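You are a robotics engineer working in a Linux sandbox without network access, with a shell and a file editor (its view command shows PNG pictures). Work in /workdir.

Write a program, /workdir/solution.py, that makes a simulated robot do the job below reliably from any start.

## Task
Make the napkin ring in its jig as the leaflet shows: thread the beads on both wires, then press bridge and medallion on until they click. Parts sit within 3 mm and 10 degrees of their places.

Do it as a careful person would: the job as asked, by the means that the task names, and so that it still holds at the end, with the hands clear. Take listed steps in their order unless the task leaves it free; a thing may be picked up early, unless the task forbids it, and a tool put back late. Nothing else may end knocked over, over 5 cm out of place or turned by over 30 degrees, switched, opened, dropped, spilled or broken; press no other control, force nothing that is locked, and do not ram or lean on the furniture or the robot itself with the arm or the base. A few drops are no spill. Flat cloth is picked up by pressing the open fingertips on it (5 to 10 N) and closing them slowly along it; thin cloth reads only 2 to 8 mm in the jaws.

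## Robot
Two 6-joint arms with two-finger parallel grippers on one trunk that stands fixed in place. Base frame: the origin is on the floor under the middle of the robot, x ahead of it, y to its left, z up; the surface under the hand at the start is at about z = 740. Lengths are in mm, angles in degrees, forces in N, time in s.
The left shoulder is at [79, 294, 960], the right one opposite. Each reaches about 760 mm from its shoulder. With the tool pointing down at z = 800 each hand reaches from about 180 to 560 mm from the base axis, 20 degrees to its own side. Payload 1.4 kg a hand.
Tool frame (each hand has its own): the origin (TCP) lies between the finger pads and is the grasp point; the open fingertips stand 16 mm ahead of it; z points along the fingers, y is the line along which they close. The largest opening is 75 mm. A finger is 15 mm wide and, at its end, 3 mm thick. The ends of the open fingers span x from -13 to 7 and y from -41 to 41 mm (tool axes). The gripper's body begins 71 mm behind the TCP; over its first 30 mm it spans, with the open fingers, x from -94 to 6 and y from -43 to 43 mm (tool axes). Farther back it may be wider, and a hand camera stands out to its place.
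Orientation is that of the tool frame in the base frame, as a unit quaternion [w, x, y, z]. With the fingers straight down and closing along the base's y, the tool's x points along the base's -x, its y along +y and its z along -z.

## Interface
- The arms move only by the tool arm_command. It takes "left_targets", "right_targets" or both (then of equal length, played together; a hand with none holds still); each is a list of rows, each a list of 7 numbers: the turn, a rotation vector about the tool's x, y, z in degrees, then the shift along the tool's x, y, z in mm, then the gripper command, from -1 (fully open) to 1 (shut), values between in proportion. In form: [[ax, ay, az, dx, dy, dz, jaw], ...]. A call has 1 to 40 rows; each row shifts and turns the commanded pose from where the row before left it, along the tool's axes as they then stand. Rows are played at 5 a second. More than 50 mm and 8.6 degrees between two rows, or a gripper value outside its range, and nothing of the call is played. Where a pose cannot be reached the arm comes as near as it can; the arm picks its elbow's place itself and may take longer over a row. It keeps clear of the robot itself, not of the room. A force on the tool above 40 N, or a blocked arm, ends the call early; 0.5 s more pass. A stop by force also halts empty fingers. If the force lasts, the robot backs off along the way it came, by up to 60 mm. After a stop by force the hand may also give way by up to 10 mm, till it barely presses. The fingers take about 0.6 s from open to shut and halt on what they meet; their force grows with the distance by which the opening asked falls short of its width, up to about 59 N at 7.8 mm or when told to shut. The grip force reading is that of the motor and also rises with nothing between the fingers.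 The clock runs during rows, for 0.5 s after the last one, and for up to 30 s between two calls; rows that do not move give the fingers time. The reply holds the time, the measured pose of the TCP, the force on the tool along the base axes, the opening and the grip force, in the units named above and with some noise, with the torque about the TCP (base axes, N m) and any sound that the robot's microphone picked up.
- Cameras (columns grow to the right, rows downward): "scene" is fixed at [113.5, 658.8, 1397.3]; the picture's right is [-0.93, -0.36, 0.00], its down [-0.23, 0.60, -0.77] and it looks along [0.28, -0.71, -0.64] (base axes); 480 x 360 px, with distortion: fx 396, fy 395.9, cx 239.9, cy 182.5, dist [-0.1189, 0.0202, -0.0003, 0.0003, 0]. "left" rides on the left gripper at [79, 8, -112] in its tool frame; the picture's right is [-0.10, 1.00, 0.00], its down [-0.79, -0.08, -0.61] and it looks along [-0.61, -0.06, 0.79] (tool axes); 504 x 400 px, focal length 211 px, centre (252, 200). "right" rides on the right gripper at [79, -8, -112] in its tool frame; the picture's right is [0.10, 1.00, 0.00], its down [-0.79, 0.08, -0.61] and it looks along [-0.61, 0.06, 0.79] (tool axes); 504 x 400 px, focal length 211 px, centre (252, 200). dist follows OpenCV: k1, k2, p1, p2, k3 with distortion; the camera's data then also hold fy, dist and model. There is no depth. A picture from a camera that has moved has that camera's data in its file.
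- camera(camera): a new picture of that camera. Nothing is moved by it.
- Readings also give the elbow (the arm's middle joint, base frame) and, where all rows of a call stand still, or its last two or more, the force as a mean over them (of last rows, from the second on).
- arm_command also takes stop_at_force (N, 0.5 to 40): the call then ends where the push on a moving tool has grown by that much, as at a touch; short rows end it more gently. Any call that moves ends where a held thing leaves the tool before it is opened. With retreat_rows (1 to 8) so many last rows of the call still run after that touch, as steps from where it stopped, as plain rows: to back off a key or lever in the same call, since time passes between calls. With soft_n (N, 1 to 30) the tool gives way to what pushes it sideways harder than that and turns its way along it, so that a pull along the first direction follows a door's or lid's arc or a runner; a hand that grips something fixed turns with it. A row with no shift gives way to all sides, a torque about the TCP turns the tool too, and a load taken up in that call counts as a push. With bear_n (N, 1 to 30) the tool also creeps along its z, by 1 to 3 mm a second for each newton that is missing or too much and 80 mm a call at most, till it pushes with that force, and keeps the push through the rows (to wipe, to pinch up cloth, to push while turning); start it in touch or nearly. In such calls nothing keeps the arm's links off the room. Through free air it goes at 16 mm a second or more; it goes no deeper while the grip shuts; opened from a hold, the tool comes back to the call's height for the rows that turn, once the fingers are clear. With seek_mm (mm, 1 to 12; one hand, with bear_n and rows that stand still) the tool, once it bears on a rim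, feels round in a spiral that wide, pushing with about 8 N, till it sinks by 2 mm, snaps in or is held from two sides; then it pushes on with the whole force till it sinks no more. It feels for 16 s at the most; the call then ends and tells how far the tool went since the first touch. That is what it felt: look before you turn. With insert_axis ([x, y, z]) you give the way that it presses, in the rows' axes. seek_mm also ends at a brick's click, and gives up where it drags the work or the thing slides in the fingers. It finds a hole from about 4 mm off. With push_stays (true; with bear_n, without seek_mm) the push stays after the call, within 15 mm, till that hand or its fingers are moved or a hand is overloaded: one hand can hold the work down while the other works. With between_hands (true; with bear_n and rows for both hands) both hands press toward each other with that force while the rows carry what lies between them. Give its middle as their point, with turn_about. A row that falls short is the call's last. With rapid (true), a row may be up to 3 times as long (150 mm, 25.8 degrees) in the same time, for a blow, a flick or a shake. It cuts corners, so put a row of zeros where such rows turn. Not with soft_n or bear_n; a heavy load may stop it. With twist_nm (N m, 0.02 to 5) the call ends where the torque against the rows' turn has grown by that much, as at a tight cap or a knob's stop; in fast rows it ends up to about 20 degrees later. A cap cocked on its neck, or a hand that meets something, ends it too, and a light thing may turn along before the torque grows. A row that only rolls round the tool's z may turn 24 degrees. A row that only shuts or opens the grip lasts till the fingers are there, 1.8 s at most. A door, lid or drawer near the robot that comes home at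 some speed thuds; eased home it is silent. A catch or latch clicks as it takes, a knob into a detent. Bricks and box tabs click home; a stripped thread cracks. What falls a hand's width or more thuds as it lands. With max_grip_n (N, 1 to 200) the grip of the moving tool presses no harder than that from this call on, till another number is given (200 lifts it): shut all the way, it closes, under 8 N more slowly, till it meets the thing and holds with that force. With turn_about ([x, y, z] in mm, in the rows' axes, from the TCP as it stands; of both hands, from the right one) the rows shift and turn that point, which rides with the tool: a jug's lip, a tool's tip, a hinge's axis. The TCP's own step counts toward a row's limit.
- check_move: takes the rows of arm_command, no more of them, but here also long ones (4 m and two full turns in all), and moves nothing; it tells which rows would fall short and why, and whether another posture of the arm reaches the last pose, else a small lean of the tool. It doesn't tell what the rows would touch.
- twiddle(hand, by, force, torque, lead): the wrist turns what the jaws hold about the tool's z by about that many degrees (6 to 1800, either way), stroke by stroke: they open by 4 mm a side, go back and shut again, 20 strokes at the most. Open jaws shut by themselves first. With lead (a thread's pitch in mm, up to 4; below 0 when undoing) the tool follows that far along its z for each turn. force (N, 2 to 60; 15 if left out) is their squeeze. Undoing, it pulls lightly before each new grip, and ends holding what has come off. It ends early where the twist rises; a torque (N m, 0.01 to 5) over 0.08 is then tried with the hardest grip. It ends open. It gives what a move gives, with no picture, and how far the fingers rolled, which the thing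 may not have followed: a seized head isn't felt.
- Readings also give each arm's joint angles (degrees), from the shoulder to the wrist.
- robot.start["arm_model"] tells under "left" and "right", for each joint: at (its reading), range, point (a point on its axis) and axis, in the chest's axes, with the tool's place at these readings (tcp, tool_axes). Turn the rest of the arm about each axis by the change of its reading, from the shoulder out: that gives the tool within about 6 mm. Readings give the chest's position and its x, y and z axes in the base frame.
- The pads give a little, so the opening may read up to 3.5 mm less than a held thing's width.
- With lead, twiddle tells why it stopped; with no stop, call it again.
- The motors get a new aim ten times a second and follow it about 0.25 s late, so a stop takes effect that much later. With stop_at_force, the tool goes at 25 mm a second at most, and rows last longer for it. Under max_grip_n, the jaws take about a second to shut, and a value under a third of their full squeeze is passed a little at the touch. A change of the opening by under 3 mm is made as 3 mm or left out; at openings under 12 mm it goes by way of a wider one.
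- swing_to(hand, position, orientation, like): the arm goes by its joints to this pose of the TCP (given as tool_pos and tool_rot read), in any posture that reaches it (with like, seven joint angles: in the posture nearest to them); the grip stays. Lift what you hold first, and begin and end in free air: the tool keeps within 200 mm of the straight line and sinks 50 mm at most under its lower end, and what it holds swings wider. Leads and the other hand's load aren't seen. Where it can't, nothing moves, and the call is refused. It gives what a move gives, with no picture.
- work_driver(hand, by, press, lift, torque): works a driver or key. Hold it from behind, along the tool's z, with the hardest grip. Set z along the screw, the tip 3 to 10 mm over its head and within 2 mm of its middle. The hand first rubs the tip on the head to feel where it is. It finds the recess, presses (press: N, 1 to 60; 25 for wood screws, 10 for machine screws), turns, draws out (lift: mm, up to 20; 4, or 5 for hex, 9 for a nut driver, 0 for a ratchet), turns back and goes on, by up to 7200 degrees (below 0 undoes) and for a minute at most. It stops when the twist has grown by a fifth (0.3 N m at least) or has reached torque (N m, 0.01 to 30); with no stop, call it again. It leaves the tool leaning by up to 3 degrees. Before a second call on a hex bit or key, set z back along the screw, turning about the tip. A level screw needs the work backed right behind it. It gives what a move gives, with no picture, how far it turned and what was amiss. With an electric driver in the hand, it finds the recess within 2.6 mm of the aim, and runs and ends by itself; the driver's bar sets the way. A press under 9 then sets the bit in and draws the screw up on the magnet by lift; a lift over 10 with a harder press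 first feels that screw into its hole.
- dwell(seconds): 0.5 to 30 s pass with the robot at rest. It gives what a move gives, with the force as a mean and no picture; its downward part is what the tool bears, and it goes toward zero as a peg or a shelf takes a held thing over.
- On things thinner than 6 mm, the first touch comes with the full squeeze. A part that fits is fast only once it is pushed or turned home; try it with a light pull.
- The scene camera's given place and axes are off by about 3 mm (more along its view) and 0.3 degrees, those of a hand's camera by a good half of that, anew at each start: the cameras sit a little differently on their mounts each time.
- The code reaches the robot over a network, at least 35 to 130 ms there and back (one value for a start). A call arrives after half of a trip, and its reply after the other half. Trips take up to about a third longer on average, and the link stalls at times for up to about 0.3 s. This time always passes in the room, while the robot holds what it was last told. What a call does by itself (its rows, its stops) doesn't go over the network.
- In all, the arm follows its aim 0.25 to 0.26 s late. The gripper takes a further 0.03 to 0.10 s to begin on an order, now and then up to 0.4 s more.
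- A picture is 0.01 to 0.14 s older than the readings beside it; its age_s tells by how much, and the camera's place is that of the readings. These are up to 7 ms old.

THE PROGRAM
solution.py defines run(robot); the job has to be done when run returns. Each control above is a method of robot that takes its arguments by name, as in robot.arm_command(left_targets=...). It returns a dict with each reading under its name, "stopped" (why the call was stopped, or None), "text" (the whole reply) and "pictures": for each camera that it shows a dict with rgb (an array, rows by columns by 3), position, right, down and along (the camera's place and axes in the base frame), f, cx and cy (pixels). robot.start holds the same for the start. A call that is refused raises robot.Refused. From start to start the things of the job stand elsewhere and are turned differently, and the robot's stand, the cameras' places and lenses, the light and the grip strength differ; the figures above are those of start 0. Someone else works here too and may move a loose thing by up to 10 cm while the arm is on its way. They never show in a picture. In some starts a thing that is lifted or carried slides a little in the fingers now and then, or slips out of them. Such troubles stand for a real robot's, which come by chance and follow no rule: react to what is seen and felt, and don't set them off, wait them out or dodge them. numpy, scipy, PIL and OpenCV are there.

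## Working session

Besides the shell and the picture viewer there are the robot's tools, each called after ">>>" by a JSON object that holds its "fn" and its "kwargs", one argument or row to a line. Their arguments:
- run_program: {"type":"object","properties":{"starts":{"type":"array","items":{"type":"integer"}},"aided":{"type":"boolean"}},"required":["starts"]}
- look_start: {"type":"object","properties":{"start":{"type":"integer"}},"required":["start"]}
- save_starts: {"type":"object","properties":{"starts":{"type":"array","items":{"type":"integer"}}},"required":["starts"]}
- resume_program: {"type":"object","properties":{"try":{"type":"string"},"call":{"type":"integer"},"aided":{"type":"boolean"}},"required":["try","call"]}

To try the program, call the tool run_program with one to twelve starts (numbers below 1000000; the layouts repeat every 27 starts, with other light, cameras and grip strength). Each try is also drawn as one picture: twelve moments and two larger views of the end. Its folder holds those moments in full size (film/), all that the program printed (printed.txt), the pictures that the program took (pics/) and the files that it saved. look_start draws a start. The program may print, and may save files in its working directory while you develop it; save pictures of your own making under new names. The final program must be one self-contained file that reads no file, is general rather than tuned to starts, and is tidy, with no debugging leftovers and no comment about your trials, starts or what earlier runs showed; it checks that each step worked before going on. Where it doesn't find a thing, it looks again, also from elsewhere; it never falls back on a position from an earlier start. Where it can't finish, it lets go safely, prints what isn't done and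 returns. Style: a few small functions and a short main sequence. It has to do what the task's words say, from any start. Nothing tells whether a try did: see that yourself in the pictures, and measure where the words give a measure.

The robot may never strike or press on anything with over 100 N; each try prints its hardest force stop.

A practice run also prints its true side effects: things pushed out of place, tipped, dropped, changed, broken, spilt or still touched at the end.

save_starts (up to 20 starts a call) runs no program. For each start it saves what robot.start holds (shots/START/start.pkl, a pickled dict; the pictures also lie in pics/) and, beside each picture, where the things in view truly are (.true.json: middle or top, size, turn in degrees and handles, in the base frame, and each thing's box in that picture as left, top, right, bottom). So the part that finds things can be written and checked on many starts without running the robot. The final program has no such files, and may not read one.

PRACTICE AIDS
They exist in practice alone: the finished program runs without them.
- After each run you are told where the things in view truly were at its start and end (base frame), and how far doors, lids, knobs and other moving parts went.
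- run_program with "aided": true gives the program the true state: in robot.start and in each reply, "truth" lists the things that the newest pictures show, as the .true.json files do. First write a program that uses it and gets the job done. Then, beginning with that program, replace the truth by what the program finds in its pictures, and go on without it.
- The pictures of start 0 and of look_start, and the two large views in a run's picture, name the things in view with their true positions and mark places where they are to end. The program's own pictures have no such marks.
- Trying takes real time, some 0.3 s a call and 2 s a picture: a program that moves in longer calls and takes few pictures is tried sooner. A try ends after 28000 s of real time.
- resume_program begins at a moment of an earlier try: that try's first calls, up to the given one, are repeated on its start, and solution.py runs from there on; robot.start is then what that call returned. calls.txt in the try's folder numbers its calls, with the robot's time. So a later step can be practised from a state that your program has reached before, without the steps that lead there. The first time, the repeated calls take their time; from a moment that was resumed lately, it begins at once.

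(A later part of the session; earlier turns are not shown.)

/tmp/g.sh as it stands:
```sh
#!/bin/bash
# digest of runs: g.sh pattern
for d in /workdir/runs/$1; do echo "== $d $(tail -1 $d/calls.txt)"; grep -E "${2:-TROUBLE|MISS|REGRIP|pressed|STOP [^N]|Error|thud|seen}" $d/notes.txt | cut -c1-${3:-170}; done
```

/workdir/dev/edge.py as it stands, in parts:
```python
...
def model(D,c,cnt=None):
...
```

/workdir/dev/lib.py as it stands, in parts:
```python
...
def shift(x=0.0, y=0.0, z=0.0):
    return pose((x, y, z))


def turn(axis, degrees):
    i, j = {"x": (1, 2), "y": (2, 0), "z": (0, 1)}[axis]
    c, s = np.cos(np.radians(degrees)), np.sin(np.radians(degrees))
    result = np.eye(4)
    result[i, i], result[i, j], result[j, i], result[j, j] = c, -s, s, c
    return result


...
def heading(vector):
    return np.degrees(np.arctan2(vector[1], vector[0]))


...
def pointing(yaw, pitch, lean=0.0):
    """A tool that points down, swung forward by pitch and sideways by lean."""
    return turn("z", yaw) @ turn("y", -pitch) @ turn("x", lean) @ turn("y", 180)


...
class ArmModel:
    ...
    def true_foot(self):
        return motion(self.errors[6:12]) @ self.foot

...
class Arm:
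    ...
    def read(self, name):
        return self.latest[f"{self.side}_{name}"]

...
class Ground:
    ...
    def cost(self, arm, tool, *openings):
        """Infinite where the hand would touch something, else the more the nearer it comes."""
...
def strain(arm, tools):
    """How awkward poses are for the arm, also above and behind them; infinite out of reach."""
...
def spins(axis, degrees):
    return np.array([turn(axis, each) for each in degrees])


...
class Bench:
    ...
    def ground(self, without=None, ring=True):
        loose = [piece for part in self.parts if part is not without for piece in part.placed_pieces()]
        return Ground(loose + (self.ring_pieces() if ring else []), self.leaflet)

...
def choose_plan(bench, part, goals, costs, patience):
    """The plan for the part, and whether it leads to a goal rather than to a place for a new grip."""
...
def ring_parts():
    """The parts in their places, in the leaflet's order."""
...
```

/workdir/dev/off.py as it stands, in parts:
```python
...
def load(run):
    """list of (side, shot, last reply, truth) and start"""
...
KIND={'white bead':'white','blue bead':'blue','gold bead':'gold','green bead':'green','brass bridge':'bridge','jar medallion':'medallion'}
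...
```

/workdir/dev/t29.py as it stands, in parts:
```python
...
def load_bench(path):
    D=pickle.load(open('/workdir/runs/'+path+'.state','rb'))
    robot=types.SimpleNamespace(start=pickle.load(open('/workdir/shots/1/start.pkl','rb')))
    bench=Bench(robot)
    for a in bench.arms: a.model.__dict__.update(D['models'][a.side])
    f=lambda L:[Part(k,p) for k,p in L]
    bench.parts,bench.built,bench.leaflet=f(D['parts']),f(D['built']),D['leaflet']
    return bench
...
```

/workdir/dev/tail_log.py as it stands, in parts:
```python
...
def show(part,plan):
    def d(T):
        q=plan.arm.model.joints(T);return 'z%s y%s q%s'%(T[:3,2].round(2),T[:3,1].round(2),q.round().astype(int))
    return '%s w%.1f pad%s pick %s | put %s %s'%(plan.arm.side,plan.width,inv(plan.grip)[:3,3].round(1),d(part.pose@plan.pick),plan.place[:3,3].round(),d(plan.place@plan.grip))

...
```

```bash
cd /workdir && /tmp/g.sh '027*' 'TROUBLE|MISS|REGRIP|pressed|STOP [^N]|Error|thud' 190; grep -nE "parts|inspected|TROUBLE" runs/027_start1082/notes.txt | cut -c1-330 | tail -32; cat src/36_find.py
```

```text
== /workdir/runs/027_start1081 481 610.2 s arm_command
[233/299] REGRIP 4.2 left w10.0 pad[-18.9   0.   12.8] pick z[ 0.09  0.01 -1.  ] y[-0.08  1.   -0.  ] q[-26  42 100  31  -5 -28] | put [-110.   40.    7.] z[ 0.08 -0.04 -1.  ] y[0.5  0.87 0.
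[335/430] pressed True 53 [0.5, 0.1, 26.4] 0.3565923687625343
[367/469] pressed True 2 [-4.3, 3.4, 3.5] 0.6272067686980449
== /workdir/runs/027_start1082 762 1155.3 s arm_command
[201/256] REGRIP 1.3 left w15.0 pad[ 1.  0. 12.] pick z[-0.03 -0.58 -0.81] y[ 1.   -0.05  0.  ] q[-29  42 103  16  32  56] | put [-170.   90.    6.] z[-0.21 -0.06 -0.98] y[-0.26  0.97  0.  ]
[298/391] TROUBLE no bridge was found
[330/450] TROUBLE no bridge was found
[366/513] TROUBLE no bridge was found
[400/574] TROUBLE no bridge was found
[436/637] TROUBLE no bridge was found
[472/700] TROUBLE no bridge was found
[506/761] TROUBLE no bridge was found
== /workdir/runs/027_start1084 523 614.6 s arm_command
[283/353] MISS 0 0
[300/372] MISS -1 0
[366/455] pressed True 36 [0.5, -3.4, 23.2] 0.17064844978980886
[411/511] pressed True 12 [-0.2, -0.9, 16.7] 0.6735356010261313
== /workdir/runs/027_start1086 479 620.9 s arm_command
[242/308] REGRIP 5.4 left w16.0 pad[ 2.6 -3.  13.7] pick z[ 0.34  0.13 -0.93] y[-0.64  0.76 -0.12] q[-14  73  38  49 -13 -53] | put [-170.   30.    7.] z[ 0.24 -0.27 -0.93] y[ 0.5   0.86 -0.
[334/425] pressed True 41 [-0.6, 0.6, 21.5] 1.1772272417605336
[368/467] pressed True 5 [0.3, 2.1, 13.2] 0.5764690093388936
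== /workdir/runs/027_start1092 563 693.0 s arm_command
[380/482] pressed True 89 [-0.9, 3.0, 25.6] 1.7531003502610787
[434/551] pressed True 26 [0.4, 0.7, 12.2] 1.4753919781286982
== /workdir/runs/027_start1093 562 691.6 s arm_command
[198/253] REGRIP 1.8 right w15.0 pad[ 1.  0. 12.] pick z[-0.02  0.5  -0.87] y[-1.   -0.05 -0.  ] q[ 13  64  58  55 -30 -77] | put [-170. -120.    6.] z[-0.17 -0.04 -0.98] y[-0.26  0.97  0.  
[332/422] pressed True 29 [0.2, -1.0, 16.8] 0.8820881284918727
[358/455] MISS 0 0
[372/471] MISS -1 0
[380/481] MISS 1 0
[392/495] MISS -2 0
[403/508] MISS 2 0
[437/550] pressed True 19 [0.8, -0.8, 9.9] 0.5509305069431889
== /workdir/runs/027_start1094 518 625.0 s arm_command
[272/338] REGRIP 3.4 right w10.0 pad[-21.4  -0.   13.6] pick z[ 0.03  0.08 -1.  ] y[-0.93  0.36  0.  ] q[ 38  36 109  26  -3 -33] | put [-170. -150.    7.] z[ 0.06  0.06 -1.  ] y[-0.71  0.71
[367/461] pressed True 48 [0.3, -0.2, 16.9] 1.0185081360737342
[404/506] pressed True 5 [0.3, 0.0, 15.8] 1.2162952855897515
== /workdir/runs/027_start1095 505 654.0 s arm_command
[46/64] TROUBLE the white bead is no longer where it was
[65/99] REGRIP 3.6 left w17.0 pad[ 1.  0. 12.] pick z[ 0.12 -0.67 -0.74] y[ 0.98  0.17 -0.  ] q[-13  67  56  38  40  56] | put [-170.  -90.    9.] z[ 0.33  0.33 -0.89] y[ 0.71 -0.71  0.  ] q
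[349/454] pressed True 31 [0.5, 0.5, 20.1] 0.8483601582444749
[380/493] pressed True 3 [-2.7, 3.0, 10.1] 0.4615573037688847
== /workdir/runs/027_start1096 440 567.2 s arm_command
[308/390] pressed True 29 [-1.7, 2.0, 9.9] 0.26015175001410284
[339/428] pressed True 1 [2.4, -1.6, 8.1] -0.007243671362459736
== /workdir/runs/027_start1097 441 584.3 s arm_command
[306/386] pressed True 23 [-2.3, 0.5, 17.6] 0.5327565751373982
[340/429] pressed True 6 [-1.2, 0.3, 15.5] 1.4379376855037833
== /workdir/runs/027_start1103 484 601.9 s arm_command
[39/53] MISS 0 0
[284/356] MISS 0 0
[299/373] MISS -1 0
[349/434] pressed True 19 [0.3, 0.2, 10.1] 0.34601735624781327
[379/472] pressed True 4 [2.3, 0.1, 7.9] 1.2627384577566403
== /workdir/runs/027_start1106 576 743.5 s arm_command
[271/350] REGRIP 3.2 right w10.0 pad[16.9 -0.  12.8] pick z[-0.03  0.08 -1.  ] y[0.94 0.34 0.  ] q[  8  38 107  35  -6  78] | put [-170. -150.    7.] z[-0.08 -0.02 -1.  ] y[-0.26  0.97 -0.  
[364/468] pressed True 41 [-0.2, 0.5, 19.1] 0.13911718664239459
[438/564] pressed True 36 [-0.4, -1.1, 16.2] 1.0875850608290705
99:[140/178] inspected white [-177.47   10.04    6.77] [-0.  0.  1.] ERR [-0.5  0.  -0.2] tilt 0 yaw 116
122:[167/212] inspected white [-191.64   74.52    6.93] [-0. -0.  1.] ERR [-0.6 -0.5 -0.1] tilt 0 yaw 91
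147:[201/256] inspected gold [-105.8    82.44    6.97] [0.04 0.74 0.67] ERR [ 0.2  0.4 -0. ] tilt 127 yaw -120
153:[221/281] inspected gold [-167.48   90.75    5.47] [0. 0. 1.] ERR [ -2.5   2.8 -16.5] tilt 172 yaw -11
176:[248/315] inspected gold [-167.35  -47.67    5.22] [-0. -0.  1.] ERR [-0.4 -0.7  0.2] tilt 0 yaw 142
200:[288/373] parts [('medallion', array([  10., -139.,   22.])), ('bridge', array([149.,  51.,   6.])), ('green', array([-48., 126.,  17.])), ('green', array([ 48., 174.,  17.]))] [  0.05 215.44]
201:[298/391] parts [('medallion', array([   9., -139.,   22.])), ('bridge', array([149.,  51.,   6.])), ('green', array([-48., 126.,  17.])), ('green', array([ 48., 174.,  17.]))] [  0.05 215.47]
202:[298/391] TROUBLE no bridge was found
206:[310/414] parts [('medallion', array([  10., -139.,   22.])), ('bridge', array([149.,  51.,   6.])), ('green', array([-48., 126.,  17.])), ('green', array([ 48., 174.,  17.]))] [  0.05 215.4 ]
207:[320/432] parts [('medallion', array([   9., -139.,   22.])), ('bridge', array([149.,  51.,   6.])), ('green', array([-48., 126.,  17.])), ('green', array([ 48., 174.,  17.]))] [  0.05 215.29]
208:[330/450] parts [('medallion', array([  10., -139.,   22.])), ('bridge', array([149.,  51.,   6.])), ('green', array([-48., 126.,  17.])), ('green', array([ 48., 174.,  17.]))] [  0.05 215.25]
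209:[330/450] TROUBLE no bridge was found
213:[344/475] parts [('medallion', array([  10., -139.,   22.])), ('bridge', array([149.,  51.,   6.])), ('green', array([-48., 126.,  17.])), ('green', array([ 48., 175.,  17.]))] [  0.05 215.32]
214:[354/493] parts [('medallion', array([  10., -139.,   22.])), ('bridge', array([149.,  51.,   6.])), ('green', array([-48., 126.,  17.])), ('green', array([ 48., 174.,  17.]))] [  0.05 215.4 ]
215:[366/513] parts [('medallion', array([  10., -139.,   22.])), ('bridge', array([149.,  51.,   6.])), ('green', array([-48., 126.,  17.])), ('green', array([ 48., 174.,  17.]))] [  0.05 215.55]
216:[366/513] TROUBLE no bridge was found
220:[379/537] parts [('medallion', array([  10., -139.,   22.])), ('bridge', array([149.,  51.,   6.])), ('green', array([-48., 126.,  17.])), ('green', array([ 48., 174.,  17.]))] [  0.05 215.47]
221:[388/554] parts [('medallion', array([   9., -139.,   22.])), ('bridge', array([149.,  51.,   6.])), ('green', array([-48., 126.,  17.])), ('green', array([ 48., 174.,  17.]))] [  0.05 215.4 ]
222:[400/574] parts [('medallion', array([  10., -139.,   22.])), ('bridge', array([149.,  51.,   6.])), ('green', array([-48., 126.,  17.])), ('green', array([ 48., 174.,  17.]))] [  0.05 215.44]
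223:[400/574] TROUBLE no bridge was found
227:[415/600] parts [('medallion', array([  10., -139.,   22.])), ('bridge', array([149.,  52.,   6.])), ('green', array([-48., 126.,  17.])), ('green', array([ 48., 174.,  17.]))] [  0.05 215.4 ]
228:[426/619] parts [('medallion', array([  10., -139.,   22.])), ('bridge', array([149.,  51.,   6.])), ('green', array([-48., 126.,  17.])), ('green', array([ 48., 175.,  17.]))] [  0.05 215.4 ]
229:[436/637] parts [('medallion', array([  10., -139.,   22.])), ('bridge', array([149.,  51.,   6.])), ('green', array([-48., 126.,  17.])), ('green', array([ 48., 175.,  17.]))] [  0.05 215.47]
230:[436/637] TROUBLE no bridge was found
234:[449/661] parts [('medallion', array([  10., -139.,   22.])), ('bridge', array([149.,  51.,   6.])), ('green', array([-48., 126.,  17.])), ('green', array([ 48., 174.,  17.]))] [  0.05 215.32]
235:[461/681] parts [('medallion', array([   9., -139.,   22.])), ('bridge', array([149.,  52.,   6.])), ('green', array([-48., 126.,  17.])), ('green', array([ 48., 174.,  17.]))] [  0.05 215.32]
236:[472/700] parts [('medallion', array([  10., -139.,   22.])), ('bridge', array([149.,  51.,   6.])), ('green', array([-48., 127.,  17.])), ('green', array([ 48., 174.,  17.]))] [  0.05 215.32]
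237:[472/700] TROUBLE no bridge was found
241:[485/724] parts [('medallion', array([  10., -139.,   22.])), ('bridge', array([149.,  51.,   6.])), ('green', array([-48., 126.,  17.])), ('green', array([ 48., 174.,  17.]))] [  0.05 215.36]
242:[496/743] parts [('medallion', array([  10., -139.,   22.])), ('bridge', array([150.,  52.,   6.])), ('green', array([-48., 126.,  17.])), ('green', array([ 48., 175.,  17.]))] [  0.05 215.4 ]
243:[506/761] parts [('medallion', array([   9., -139.,   22.])), ('bridge', array([149.,  51.,   6.])), ('green', array([-48., 126.,  17.])), ('green', array([ 48., 174.,  17.]))] [  0.05 215.4 ]
244:[506/761] TROUBLE no bridge was found
# ---------------------------------------------------------------- finding the parts

CELL = 1.5
SEARCH = {  # how many places to try, the least score, the room that one takes
    "medallion": (4, 0.28, 33), "bridge": (3, 0.35, 11), "green": (2, 0.4, 14),
    "blue": (3, 0.45, 14), "gold": (3, 0.35, 13), "white": (5, 0.58, 14)}


def plan_view(pictures, plane, height):
    """For each colour, the share of the pictures in which it shows at that height over the plane."""
    points = plane + (0, 0, height)
    weights = np.array([picture.shows(points) * (norm(points - picture.eye, axis=2) + 100) ** -2.0 * 1e5
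                        for picture in pictures])
    return {colour: (np.sum(weights * [picture.at(picture.like[colour], points) for picture in pictures], 0)
                     / (weights.sum(0) + 0.1)).astype(np.float32) for colour in BEADS}


def contrast(image, length, width, gap, yaw=0.0):
    """The mean over a bar with round ends, less the mean over a band round it."""
    steps = np.arange(-int((length / 2 + gap + 5) / CELL), int((length / 2 + gap + 5) / CELL) + 1) * CELL
    spots = apply(turn("z", -yaw), grid(steps, steps))
    away = np.hypot(np.maximum(abs(spots[..., 0]) - (length - width) / 2, 0), spots[..., 1]) - width / 2
    inner, band = away < 0, (away > gap) & (away < gap + 5)
    return cv2.filter2D(image, -1, inner / inner.sum() - band / band.sum())


def score_maps(pictures, plane, level):
    """How much each place looks like each kind of part, and the yaw of a bridge there."""
    scores, yaws = {kind: np.zeros(level.shape) for kind in SEARCH}, np.zeros(level.shape)
    for height in np.unique(level):
        here, like = level == height, plan_view(pictures, plane, height + 7)
        for lift in (12, 19):
            face = plan_view(pictures, plane, height + lift)
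            disc = contrast(face["white"] + face["blue"] + 0.7 * face["gold"], 44, 44, 13)
            scores["medallion"] = np.maximum(scores["medallion"], disc * here)
        for yaw in range(0, 180, 6):
            bar = contrast(like["gold"] + 0.4 * like["white"], 66, 7, 7, yaw)
            better = here & (bar > scores["bridge"])
            scores["bridge"][better], yaws[better] = bar[better], yaw
        for colour in BEADS:
            scores[colour][here] = contrast(like[colour], 12, 12, 8)[here]
    return scores, yaws


def find_parts(pictures, leaflet, middle=(-10, 0), reach=(220, 290)):
    """The parts that the pictures show in that area, roughly placed, the clearest of a kind first."""
    plane = grid(*(np.arange(m - r, m + r, CELL) for m, r in zip(middle, reach)))
    x, y = plane[..., 0], plane[..., 1]
    level = level_at(x, y)
    scores, yaws = score_maps(pictures, plane, level)
    parts, free = [], (x > TABLE_FRONT) & (x < np.polyval(leaflet, y) - 12)
    for kind, (tries, least, radius) in SEARCH.items():
        for _ in range(tries):
            best = np.unravel_index((scores[kind] * free).argmax(), level.shape)
            if not free[best] or scores[kind][best] < least:
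                break
            part = Part(kind, pose(plane[best] + (level[best] + 7) * UP) @ turn("z", yaws[best] * (kind == "bridge")))
            part.rest()
            part.score = scores[kind][best]  # dev
            if kind not in BEADS and not confirm(part, pictures):
                scores[kind][norm(plane - plane[best], axis=2) < 25] = 0
                continue
            parts.append(part)
            spots = apply(turn("z", -heading(part.pose[:, 0])), plane - part.middle)
            away = np.hypot(np.maximum(abs(spots[..., 0]) - 30 * (kind == "bridge"), 0), spots[..., 1])
            free &= away > radius + 10 * (level != level[best])
            if kind not in BEADS:
                break
    return parts


def confirm(part, pictures):
    """Fit the part to the nearest pictures that show it; True if most of them agree."""
    views = sorted((picture for picture in pictures if picture.shows(part.middle)),
                   key=lambda picture: norm(picture.eye - part.middle))[:4]
    return len(views) > 0 and np.median(fit_any(part, views)) > 0.5


def find_leaflet(pictures):
    """The leaflet's foot as a line x = a y + b; it is the wide white thing behind the jig."""
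    xs, ys = np.arange(110, 330, CELL), np.arange(-200, 240, CELL)
    white = cv2.blur(plan_view(pictures, grid(xs, ys), 0)["white"], (41, 3)) > 0.7
    white = cv2.morphologyEx(white.astype(np.uint8), cv2.MORPH_OPEN, np.ones((3, 61)))
    columns = np.flatnonzero(white.any(0))
    if len(columns) < 60:
        return np.array([0.0, 170.0])
    foot, across = xs[white.argmax(0)[columns]], ys[columns]
    slope = np.median((foot[40:] - foot[:-40]) / (across[40:] - across[:-40]))
    return np.array([slope, np.median(foot - slope * across)])
```

View /workdir/runs/027_start1082/film.png

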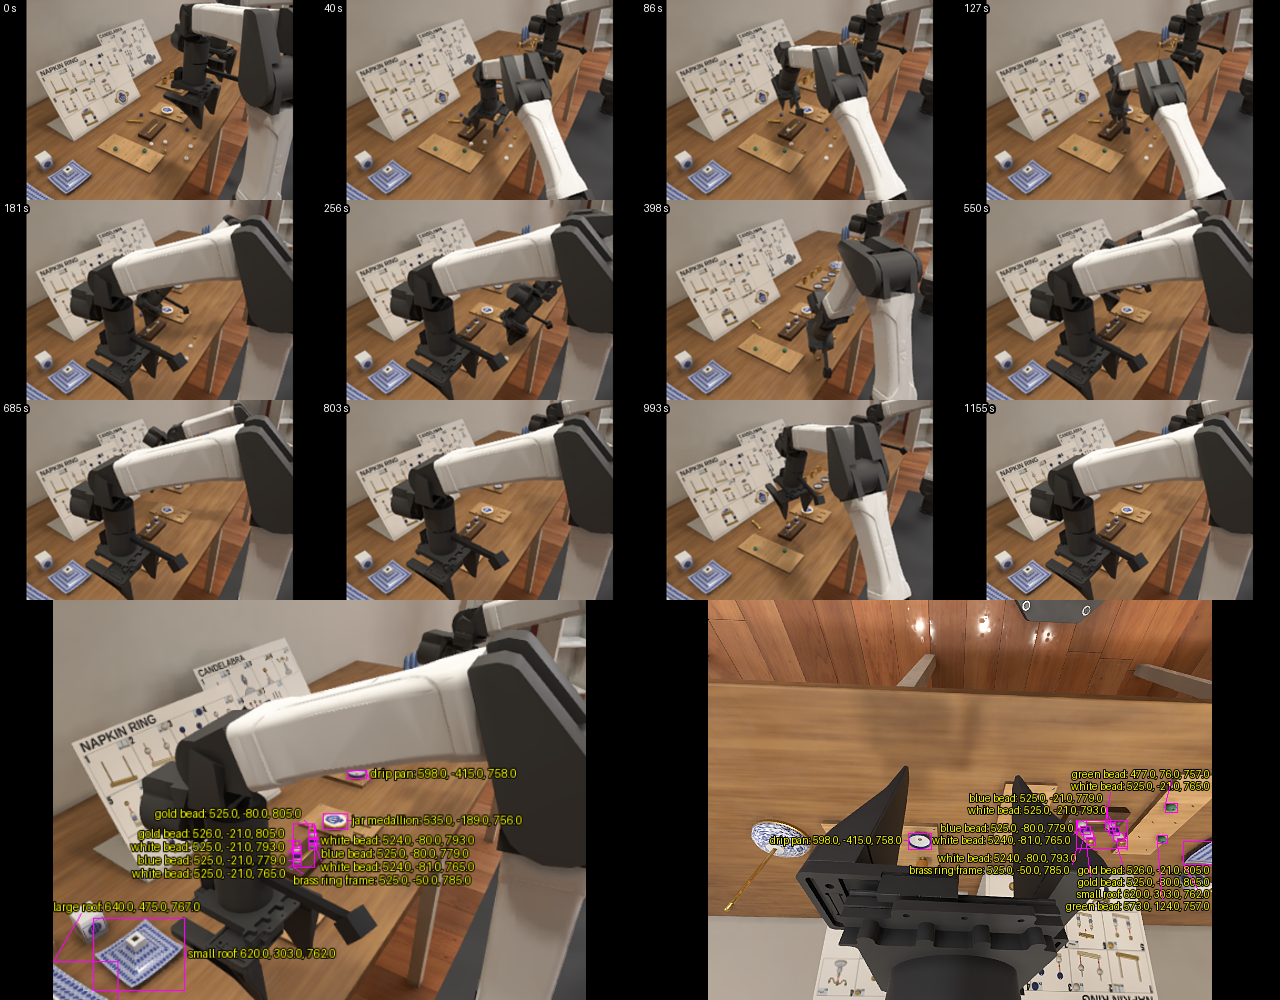

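```bash
cd /workdir && cat dev/t29.py; cat src/20_kin.py; cat src/25_hand.py; ls runs/027_start1082/*.state
```

```text
import sys,types,time; sys.path.insert(0,'/workdir/dev')
from off import *
import lib
lib.note=lambda *a:0
def load_bench(path):
    D=pickle.load(open('/workdir/runs/'+path+'.state','rb'))
    robot=types.SimpleNamespace(start=pickle.load(open('/workdir/shots/1/start.pkl','rb')))
    bench=Bench(robot)
    for a in bench.arms: a.model.__dict__.update(D['models'][a.side])
    f=lambda L:[Part(k,p) for k,p in L]
    bench.parts,bench.built,bench.leaflet=f(D['parts']),f(D['built']),D['leaflet']
    return bench
if __name__=='__main__':
  bench=load_bench('025_start1082/built3')
  bench.parts=[p for p in bench.parts if p.kind!='blue']
  part=Part('blue',shift(17.2,30.4,23));bench.parts.append(part)
  g=bench.ground(part);places,_=same_places(part);frames,widths,_=grips(part)
  for arm in bench.arms:
    for pitch in range(0,50,5):
        row=''
        for yaw in range(-90,91,10):
            t=shift(*part.middle)@pointing(yaw,pitch)@shift(-2.5,0,-11.2)
            s=strain(arm,t[None])[0];c=g.cost(arm,t,17,25)
            row+=' '+('.' if not np.isfinite(s) else 'r')+('.' if not np.isfinite(c) else 'c')
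        print(arm.side,pitch,row)
# ---------------------------------------------------------------- the arms' kinematics

SHOULDER, UPPER_ARM, FOREARM, WRIST, ELBOW_BEND = 20.0, 264.0, 252.25, 74.0, 13.76
WRIST_IN_TOOL = np.array([-44.0, 0.0, -166.3])
JOINT_LOW = np.array([-140.0, -80.0, 27.0, -83.0, -84.0, -115.0])
JOINT_HIGH = np.array([140.0, 113.0, 168.0, 85.0, 84.0, 115.0])


def links(q):
    """Shoulder, elbow, both wrist joints and tool, from the foot of the arm."""
    shoulder = turn("z", q[0]) @ shift(x=SHOULDER) @ turn("y", q[1])
    elbow = shoulder @ shift(z=UPPER_ARM) @ turn("y", q[2] - ELBOW_BEND)
    wrist = elbow @ shift(z=FOREARM) @ turn("y", q[3] + ELBOW_BEND)
    hand = wrist @ shift(z=WRIST) @ turn("x", q[4]) @ turn("z", q[5])
    return [shoulder, elbow, wrist, hand, hand @ shift(*-WRIST_IN_TOOL)]


def solve_joints(tool):
    """The joints that put the tool, or each of many, there; the elbow is straight if it is too far."""
    axes = tool[..., :3, :3]
    x, y, z = np.moveaxis(tool[..., :3, 3] + axes @ WRIST_IN_TOOL, -1, 0)
    swing = np.arctan2(y, x)
    c, s = np.cos(swing)[..., None], np.sin(swing)[..., None]
    ahead, aside = c * axes[..., 0, :] + s * axes[..., 1, :], c * axes[..., 1, :] - s * axes[..., 0, :]
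    pitch = np.arctan2(ahead[..., 2], axes[..., 2, 2]) % (2 * np.pi)
    out, up = np.hypot(x, y) - SHOULDER - WRIST * np.sin(pitch), z - WRIST * np.cos(pitch)
    bend = np.arccos(np.clip((out ** 2 + up ** 2 - UPPER_ARM ** 2 - FOREARM ** 2) / (2 * UPPER_ARM * FOREARM), -1, 1))
    lift = np.arctan2(out, up) - np.arctan2(FOREARM * np.sin(bend), UPPER_ARM + FOREARM * np.cos(bend))
    joints = np.stack([swing, lift, bend, pitch - lift - bend, -np.arcsin(np.clip(aside[..., 2], -1, 1)),
                       np.arctan2(aside[..., 0], aside[..., 1])], -1)
    return np.degrees(joints) + [0, 0, ELBOW_BEND, -ELBOW_BEND, 0, 0]
# ---------------------------------------------------------------- the hand's shape (tool frame)

FULL_OPENING = 75.0
FINGER_FRONT = 6.5
FINGER = [(16, -7, 2.7), (1, -20, 5.4), (-12, -32, 8.0), (-41, -57, 20.0), (-60, -94, 27.0),
          (-72, -94, 27.0)]  # z, back, thick
PALM = (-94.0, 7.0, -48.0, 48.0, -150.0, -64.0)
WRIST_BOX = (-86.0, -2.0, -42.0, 42.0, -230.0, -150.0)
CAMERA_BOX = (-16.0, 16.0, -16.0, 16.0, -28.0, 2.0)  # in the camera's axes
STALK_FOOT = (0.0, 0.0, -140.0)
FINGER_OUTLINE = [  # as the hand's camera sees it: x, y beyond the pad, z; and which way is out
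    ([(6.5, 1.8, 16), (6.5, 4.6, 1), (6.5, 6.9, -12), (6.5, 19.1, -41)], (0, 1, 0)),
    ([(6.5, 0, 15.5), (-5.1, 0, 15.5), (-17.9, 0, 1), (-31.9, 0, -21)], (-0.3, -1, 0.3))]


def corners(x0, x1, y0, y1, z0, z1):
    return np.array(list(itertools.product((x0, x1), (y0, y1), (z0, z1))), float)


def hand_hulls(opening):
    """Corners of convex pieces that make up both fingers and the palm."""
    hulls = [corners(*PALM)]
    for side in (-1, 1):
        rings = [corners(back, FINGER_FRONT, side * opening / 2, side * (opening / 2 + thick), z, z)
                 for z, back, thick in FINGER]
        hulls += [np.r_[a, b] for a, b in zip(rings, rings[1:])]
    return hulls


def box_points(box, spacing):
    axes = [np.linspace(low, high, int((high - low) / spacing) + 2) for low, high in zip(box[::2], box[1::2])]
    points = np.unique(list(itertools.product(*axes)), axis=0)
    return points[((points == box[::2]) | (points == box[1::2])).any(1)]


@functools.lru_cache(maxsize=None)
def finger_points(opening, lowest, highest, spacing):
    """Points on both fingers between two heights."""
    heights, backs, thicks = np.array(FINGER[::-1]).T
    return np.concatenate([
        box_points((np.interp(z, heights, backs), FINGER_FRONT, opening / 2,
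                    opening / 2 + np.interp(z, heights, thicks), z, z), spacing) * (1, side, 1)
        for z in np.linspace(lowest, highest, int((highest - lowest) / spacing) + 2) for side in (-1, 1)])


def finger_edges(opening):
    rows = []
    for side, (line, out) in itertools.product((-1, 1), FINGER_OUTLINE):
        points = (np.array(line) + (0, opening / 2, 0)) * (1, side, 1)
        rows += [edge(a, b, np.multiply(out, (1, side, 1)), 1, 2.5) for a, b in zip(points, points[1:])]
    return np.concatenate(rows)
runs/027_start1082/built1.state
runs/027_start1082/built2.state
runs/027_start1082/built3.state
runs/027_start1082/built4.state
runs/027_start1082/built5.state
runs/027_start1082/built6.state
runs/027_start1082/built7.state
runs/027_start1082/built8.state
```

```bash
cd /workdir && cat dev/t_plan.py; cat dev/moved.py; sed -n 1,8p runs/027_start1082/notes.txt | cut -c1-600
```

```text
import os,sys,time,json; sys.path.insert(0,'/workdir/dev')
from off import *
exec(open('dev/tail_log.py').read().split('def show')[1].join(['def show','']))
class R: pass
def synth(s):
    T={}
    for f in glob.glob(f'/workdir/shots/{s}/pics/*.true.json'):
        for t in json.load(open(f))['things']: T[(t['name'],tuple(t['centre']))]=t
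    c=np.array([t for t in T.values() if 'frame' in t['name']][0]['centre']);c[2]=740
    r=R();r.start=pickle.load(open(f'/workdir/shots/{s}/start.pkl','rb'));b=Bench(r);b.leaflet=np.array([0,178. if s not in(25,19,7) else 195])
    for a in b.arms: a.model.errors[6:9]=WORK_MIDDLE[:3,3]-c
    for t in T.values():
        if t['name'] not in KIND: continue
        k=KIND[t['name']];P=pose(np.array(t['centre'])-c)
        if k=='medallion': P=P@turn('z',t['yaw'])@turn('x',t['tilt'])@turn('z',90)@shift(z=6)
        elif k=='bridge': P=P@turn('z',t['yaw'])@turn('x',t['tilt'])@shift(z=-3)
        else: P=P@turn('z',t['yaw'])@turn('y',min(t['tilt'],180-t['tilt']))
        p=Part(k,P)
        if k=='bridge': p.rest()
        b.parts.append(p)
    return b,c
if __name__=='__main__':
  kinds=sys.argv[1].split(',')
  for s in map(int,sys.argv[2:] or range(27)):
    b,c=synth(s)
    import os
    if os.environ.get('WORST'):
        O=pickle.load(open('/workdir/dev/models.pkl','rb'))
        for a in b.arms: a.model.errors=sorted([o for o in O if o[0]==a.side],key=lambda o:o[1])[int(os.environ['WORST'])-1][2].copy();a.model.errors[6:9]-=c
    if os.environ.get('FULL'): b.built=[Part('white',shift(0,y,z)) for y in WIRE_Y for z in(25,39,53)]
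    for kind in('bead','bridge','medallion'):
      for f in [p for p in b.parts if p.kind==kind or kind=='bead' and p.kind in BEAD_ORDER]:
        for rep in range(4):
          if kind not in kinds: break
          t0=time.time()
          if f.kind in BEADS: G=shift(0,30,89)@spins('z',range(0,360,10));C=np.zeros(36)
          elif f.kind=='bridge': G=np.array([shift(0,0,77)@turn('z',y)@turn('x',r) for y in(90,-90) for r in(0,4,-4,8,-8)]);C=np.array([0,.44,.44,1.8,1.8]*2)
          else: G=shift(0,0,94.5)[None];C=np.zeros(1)
          try: pl,direct=choose_plan(b,f,G,C,(4.5,6,9,12)[rep])
          except Trouble as e: print(s,f.kind,f.middle,e);break
          tag='' if direct else 'REGRIP'
          if pl.cost>float(os.environ.get('MINC',0)) and (f.kind not in BEADS or tag or pl.cost>3.5): print(s,f.kind,f.middle.round().astype(int),'%.0fs c%.1f'%(time.time()-t0,pl.cost),tag,('g%d '%(pl.opening-pl.width)+show(f,pl)).replace('  ',' ').replace('  ',' ').replace('[ ','['))
          if direct: break
          f.pose=pl.place.copy()
          if f.kind in BEADS and angle(f.pose[:3,2]*np.sign(f.pose[2,2]),UP)<25: f.pose=pose(f.middle)
          f.rest()
        b.parts.remove(f)
      if kind=='bead': b.built=[Part('white',shift(0,y,z)) for y in WIRE_Y for z in(25,39,53,64)]
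      if kind=='bridge': b.built.append(Part('bridge',shift(0,0,76)@turn('z',90)))
import sys; sys.path.insert(0,'/workdir/dev')
from off import *
for run in sorted(glob.glob('runs/'+sys.argv[1])):
    L=pickle.load(open(run+'/log.pkl','rb'));T0=[t for t in L[0][2]['truth']];seen=set();o=[]
    fr=np.array([t['centre'] for n,_,d in L if d.get('truth') for t in d['truth'] if 'frame' in t['name']][0])
    for i,(n,k,d) in enumerate(L):
        for t in (d.get('truth') or []) if n=='camera' else []:
            if t['name'] in KIND and t['centre'][2]<760 and norm(np.array(t['centre'][:2])-fr[:2])>36:
                m=min([norm(np.array(t['centre'])-u['centre']) for u in T0 if u['name']==t['name']]+[999])
                key=(t['name'],)+tuple(np.round(np.array(t['centre'][:2])/20))
                if m>8 and key not in seen: seen.add(key);o.append('%d:%s %.0f'%(i,t['name'][:7],m))
    print(run[5:],open(run+'/notes.txt').read().count('] parts'),o)
[13/21] parts [('medallion', array([  10., -139.,   22.])), ('bridge', array([96., -9.,  6.])), ('green', array([-48., 126.,  17.])), ('green', array([ 48., 174.,  17.])), ('blue', array([-120.,  -77.,    7.])), ('blue', array([100., -64.,   7.])), ('gold', array([-107.,   82.,    6.])), ('gold', array([-167.,  -47.,    6.])), ('white', array([-84.,  37.,   7.])), ('white', array([-44.,  76.,   7.])), ('white', array([-178.,    7.,    7.])), ('white', array([-192.,   73.,    7.]))] [  0.05 215.4 ]
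[15/25] inspected white [-83.15  38.23   6.51] [ 0. -0.  1.] ERR [-0.1  0.2 -0.5] tilt 0 yaw -170
[15/25] plan 0.8 left w17.0 pad[ 2.5  0.  12. ] pick z[ 0.49 -0.41 -0.77] y[0.64 0.77 0.  ] q[-39  41 111 -13   1  -2] | put [ 0. 30. 86.] z[ 0.49 -0.41 -0.77] y[0.64 0.77 0.  ] q[-34  44  84  12   4   3]
[17/28] pregrasp 0.97 [-0.03  0.04 -0.03] ERR [-0.2  0.3 -0.5] tilt 0 yaw -170
[23/35] grasp [-0.97  1.9   0.17] 15.8 [0.9, -0.5, 0.5]
[26/39]   look 0.95 [ 0.23 31.35 94.01] ERR [-0.8  0.3 -1. ] tilt 1 yaw -169 [([525.0, -50.0, 785.0], -90.0, 0)]
[27/40]    steer 0.8 [ 1.07 30.91 92.4 ] [-0.47 -0.2  -0.22] [1.5, -0.8, 1.3]
[28/41]    steer 0.7 [ 0.06 31.43 91.6 ] [-0.26 -0.04 -0.31] [1.8, -1.3, 0.0]
```

```bash
cd /workdir && cat > dev/t30.py <<'E'
import sys; sys.path.insert(0,'/workdir/dev')
from t29 import *
exec(open('dev/tail_log.py').read().split('def show')[1].join(['def show','']))
bench=load_bench('027_start1082/built8')
br=[p for p in bench.parts if p.kind=='bridge'][0]
br.pose=shift(148,48,6)@turn('z',-21)@turn('x',90)@shift(z=-3)
g=bench.ground()
for arm in bench.arms:
    target=br.middle
    ahead = heading(target - arm.model.true_foot()[:3, 3]);print(arm.side,ahead,norm((target - arm.model.true_foot()[:3, 3])[:2]))
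    for back in (0,30,60):
      for z in (55,75,95):
        for pitch in (15,30,45):
            row=''
            for yaw in range(-100,101,20):
                t=shift(*target)@shift(z=z)@turn('z',ahead)@shift(-back)@pointing(yaw,pitch)
                s=strain(arm,t[None])[0];c=g.cost(arm,shift(z=-15)@t,75)
                row+=' '+('.' if not np.isfinite(s) else 'r')+('.' if not np.isfinite(c) else 'c')
            print(back,z,pitch,row)
rolls = np.array([0, 4, -4, 8, -8]);b=ring_parts()[8]
goals = np.concatenate([b.pose @ turn("z", yaw) @ spins("x", rolls) for yaw in (0, 180)])
for roll in (90,-90):
  br.pose=shift(148,48,6)@turn('z',-21)@turn('x',roll)@shift(z=-3)
  try:
    pl,d=choose_plan(bench,br,goals,np.tile((rolls / 6) ** 2, 2),4.5);print(d,pl.cost,show(br,pl))
  except Trouble as e: print(e)
E
python dev/t30.py
```

```text
left -26.114698410782502 680.801710628625
0 55 15  .c .c .c .c .c .c .c .c .c .c .c
0 55 30  .. .c .c .c .c .c .c .c .c .c .c
0 55 45  .. .c .c .c .c .c .c .. .. .c .c
0 75 15  .c .c .c .c .c .c .c .c .c .c .c
0 75 30  .c .c .c .c .c .c .c .c .c .c .c
0 75 45  .. .c .c .c .c .c .c .. .. .c .c
0 95 15  .c .c .c .c .c .c .c .c .c .c .c
0 95 30  .c .c .c .c .c .c .c .c .c .c .c
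0 95 45  .. .c .c .c .c .c .c .c .c .c .c
30 55 15  .c .c .c .c .c .c .c .c .c .c .c
30 55 30  .c .c .c .c .c .c .c .c .c .c .c
30 55 45  .c .c .c .c rc rc rc .. .. .c .c
30 75 15  .c .c .c .c .c .c .c .c .c .c .c
30 75 30  .c .c .c .c .c .c .c .c .c .c .c
30 75 45  .c .c .c .c .c rc rc .. .. .c .c
30 95 15  .c .c .c .c .c .c .c .c .c .c .c
30 95 30  .c .c .c .c .c .c .c .c .c .c .c
30 95 45  .c .c .c .c .c rc .c .c .c .c .c
60 55 15  .c .c .c .c .c .c .c .c .c .c .c
60 55 30  .c .c .c .c .c .c .c .c .c .c .c
60 55 45  .c .c .c rc rc rc rc rc .c .. .c
60 75 15  .c .c .c .c .c .c .c .c .c .c .c
60 75 30  .c .c .c .c .c .c .c .c .c .c .c
60 75 45  .c .c .c rc rc rc rc rc .c .. .c
60 95 15  .c .c .c .c .c .c .c .c .c .c .c
60 95 30  .c .c .c .c .c .c .c .c .c .c .c
60 95 45  .c .c .c .c rc rc rc .c .c .c .c
right 25.96030304987538 698.7973993435313
0 55 15  .c .c .c .c .c .c .c .c .c .c .c
0 55 30  .c .c .c .c .c .c .c .c .c .c ..
0 55 45  .c .c .c .c .. .. .c .c .c .c ..
0 75 15  .c .c .c .c .c .c .c .c .c .c .c
0 75 30  .c .c .c .c .c .c .c .c .c .c ..
0 75 45  .c .c .c .c .. .. .c .c .c .c ..
0 95 15  .c .c .c .c .c .c .c .c .c .c .c
0 95 30  .c .c .c .c .c .c .c .c .c .c .c
0 95 45  .c .c .c .c .c .c .c .c .c .c ..
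30 55 15  .c .c .c .c .c .c .c .c .c .c .c
30 55 30  .c .c .c .c .c .c .c .c .c .c .c
30 55 45  .c .c .c .c .c .. .c .c .c .c ..
30 75 15  .c .c .c .c .c .c .c .c .c .c .c
30 75 30  .c .c .c .c .c .c .c .c .c .c .c
30 75 45  .c .c .c .c .c .. .c .c .c .c .c
30 95 15  .c .c .c .c .c .c .c .c .c .c .c
30 95 30  .c .c .c .c .c .c .c .c .c .c .c
30 95 45  .c .c .c .c .c .c .c .c .c .c .c
60 55 15  .c .c .c .c .c .c .c .c .c .c .c
60 55 30  .c .c .c .c .c .c .c .c .c .c .c
60 55 45  .c .c .c .c rc rc rc .c .c .c .c
60 75 15  .c .c .c .c .c .c .c .c .c .c .c
60 75 30  .c .c .c .c .c .c .c .c .c .c .c
60 75 45  .c .c .c .c rc rc rc .c .c .c .c
60 95 15  .c .c .c .c .c .c .c .c .c .c .c
60 95 30  .c .c .c .c .c .c .c .c .c .c .c
60 95 45  .c .c .c .c rc rc rc .c .c .c .c
False 3.2872617433880187 left w16.0 pad[ 2.5  3.  13.4] pick z[ 0.69 -0.26 -0.68] y[0.36 0.93 0.  ] q[-27  79  37  15  -4  -6] | put [-170.  -30.    7.] z[ 0.37 -0.64 -0.68] y[0.87 0.5  0.  ] q[-51  39 122 -29   7   4]
False 3.2827497727572106 left w16.0 pad[ 2.5 -3.  13.4] pick z[ 0.69 -0.26 -0.68] y[0.36 0.93 0.  ] q[-27  79  37  15  -4  -6] | put [-170.  -30.    7.] z[ 0.37 -0.64 -0.68] y[0.87 0.5  0.  ] q[-50  39 122 -29   8   5]
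```

```bash
cd /workdir && cat > dev/moved2.py <<'E'
import sys; sys.path.insert(0,'/workdir/dev')
from off import *
for run in sorted(glob.glob('runs/0[12]*')):
    try: L=pickle.load(open(run+'/log.pkl','rb'));T0=[t for t in L[0][2]['truth']]
    except Exception: continue
    seen=set();o=[]
    fr=[t['centre'] for n,_,d in L if d.get('truth') for t in d['truth'] if 'frame' in t['name']]
    if not fr: continue
    fr=np.array(fr[0])
    for i,(n,k,d) in enumerate(L):
        for t in (d.get('truth') or []) if n=='camera' else []:
            if t['name'] in KIND and t['centre'][2]<760 and norm(np.array(t['centre'][:2])-fr[:2])>36:
                c=[(norm(np.array(t['centre'])-u['centre']),u['centre'],u['yaw']) for u in T0 if u['name']==t['name']]
                if not c: continue
                m=min(c)
                key=(t['name'],)+tuple(np.round(np.array(t['centre'][:2])/20))
                if m[0]>15 and key not in seen and abs(t['centre'][0]-fr[0]+170)>5: seen.add(key);o.append('%d:%s %.0f %s->%s'%(i,t['name'][:9],m[0],np.int_(m[1]),np.int_(t['centre'])))
    if o: print(run[5:],fr[:2],o[:3])
E
python dev/moved2.py | cut -c1-260
```

```text
010_start1 [525.  50.] ['53:white bea 145 [600 106 747]->[725  32 747]', '115:white bea 95 [430  81 747]->[336  70 747]']
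012_start1 [525.  50.] ['27:white bea 57 [586 157 757]->[599 213 757]']
015_start1 [526.  50.] ['17:white bea 109 [526  79 765]->[630 108 748]', '17:white bea 107 [526  79 765]->[627  48 748]', '17:blue bead 100 [526  79 779]->[616 108 748]']
016_start1 [525.  50.] ['28:brass bri 45 [425 136 746]->[418  92 746]']
017_start1 [525.  50.] ['30:brass bri 44 [425 136 746]->[417  93 746]']
018_start1 [525.  50.] ['32:brass bri 44 [425 136 746]->[419  92 746]']
019_start9 [475. -50.] ['9:gold bead 183 [545 -54 745]->[562 128 755]', '368:brass bri 203 [561   6 746]->[369 -61 746]']
021_start0 [475.  50.] ['5:white bea 41 [587 -19 747]->[548  -5 747]', '221:white bea 109 [340 193 748]->[396 100 747]']
021_start2 [525. -50.] ['92:blue bead 60 [ 405 -126  747]->[ 465 -131  747]', '485:brass bri 44 [623 -62 746]->[581 -50 748]']
022_start1 [525.  50.] ['141:white bea 30 [ 572 -111  757]->[575 -81 757]', '351:brass bri 44 [425 136 746]->[417  93 746]']
022_start13 [475. -50.] ['663:brass bri 307 [ 356 -235  748]->[610 -62 746]']
022_start2 [525. -50.] ['128:blue bead 73 [ 626 -114  747]->[ 555 -131  747]']
023_start205 [525.  50.] ['64:white bea 35 [591  35 747]->[626  31 747]', '66:white bea 48 [591  35 747]->[633  12 747]']
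023_start261 [475. -50.] ['4:green bea 107 [427  76 757]->[523 124 757]']
023_start289 [525.  50.] ['69:white bea 73 [386 -73 747]->[ 329 -118  747]']
023_start317 [475.   0.] ['131:blue bead 80 [286 101 747]->[271 180 747]', '133:blue bead 93 [286 101 747]->[269 192 747]']
023_start40 [475. -50.] ['4:green bea 107 [427  76 757]->[523 124 757]']
024_start589 [ 475. -100.] ['210:white bea 30 [470  82 757]->[450  59 757]']
024_start618 [ 475. -100.] ['4:blue bead 257 [373 -96 747]->[563  77 757]']
024_start648 [475.  50.] ['21:white bea 77 [548  -5 747]->[573  68 747]']
027_start1081 [525.  50.] ['320:brass bri 44 [425 136 746]->[416  93 746]']
027_start1082 [525. -50.] ['95:brass bri 78 [623 -62 746]->[673  -2 746]']
027_start1093 [475. -50.] ['5:green bea 107 [427  76 757]->[523 124 757]']
027_start1095 [475.  50.] ['64:white bea 25 [572 111 747]->[583  89 748]']
027_start1106 [475.   0.] ['95:blue bead 74 [415 -34 747]->[347 -64 747]']
```

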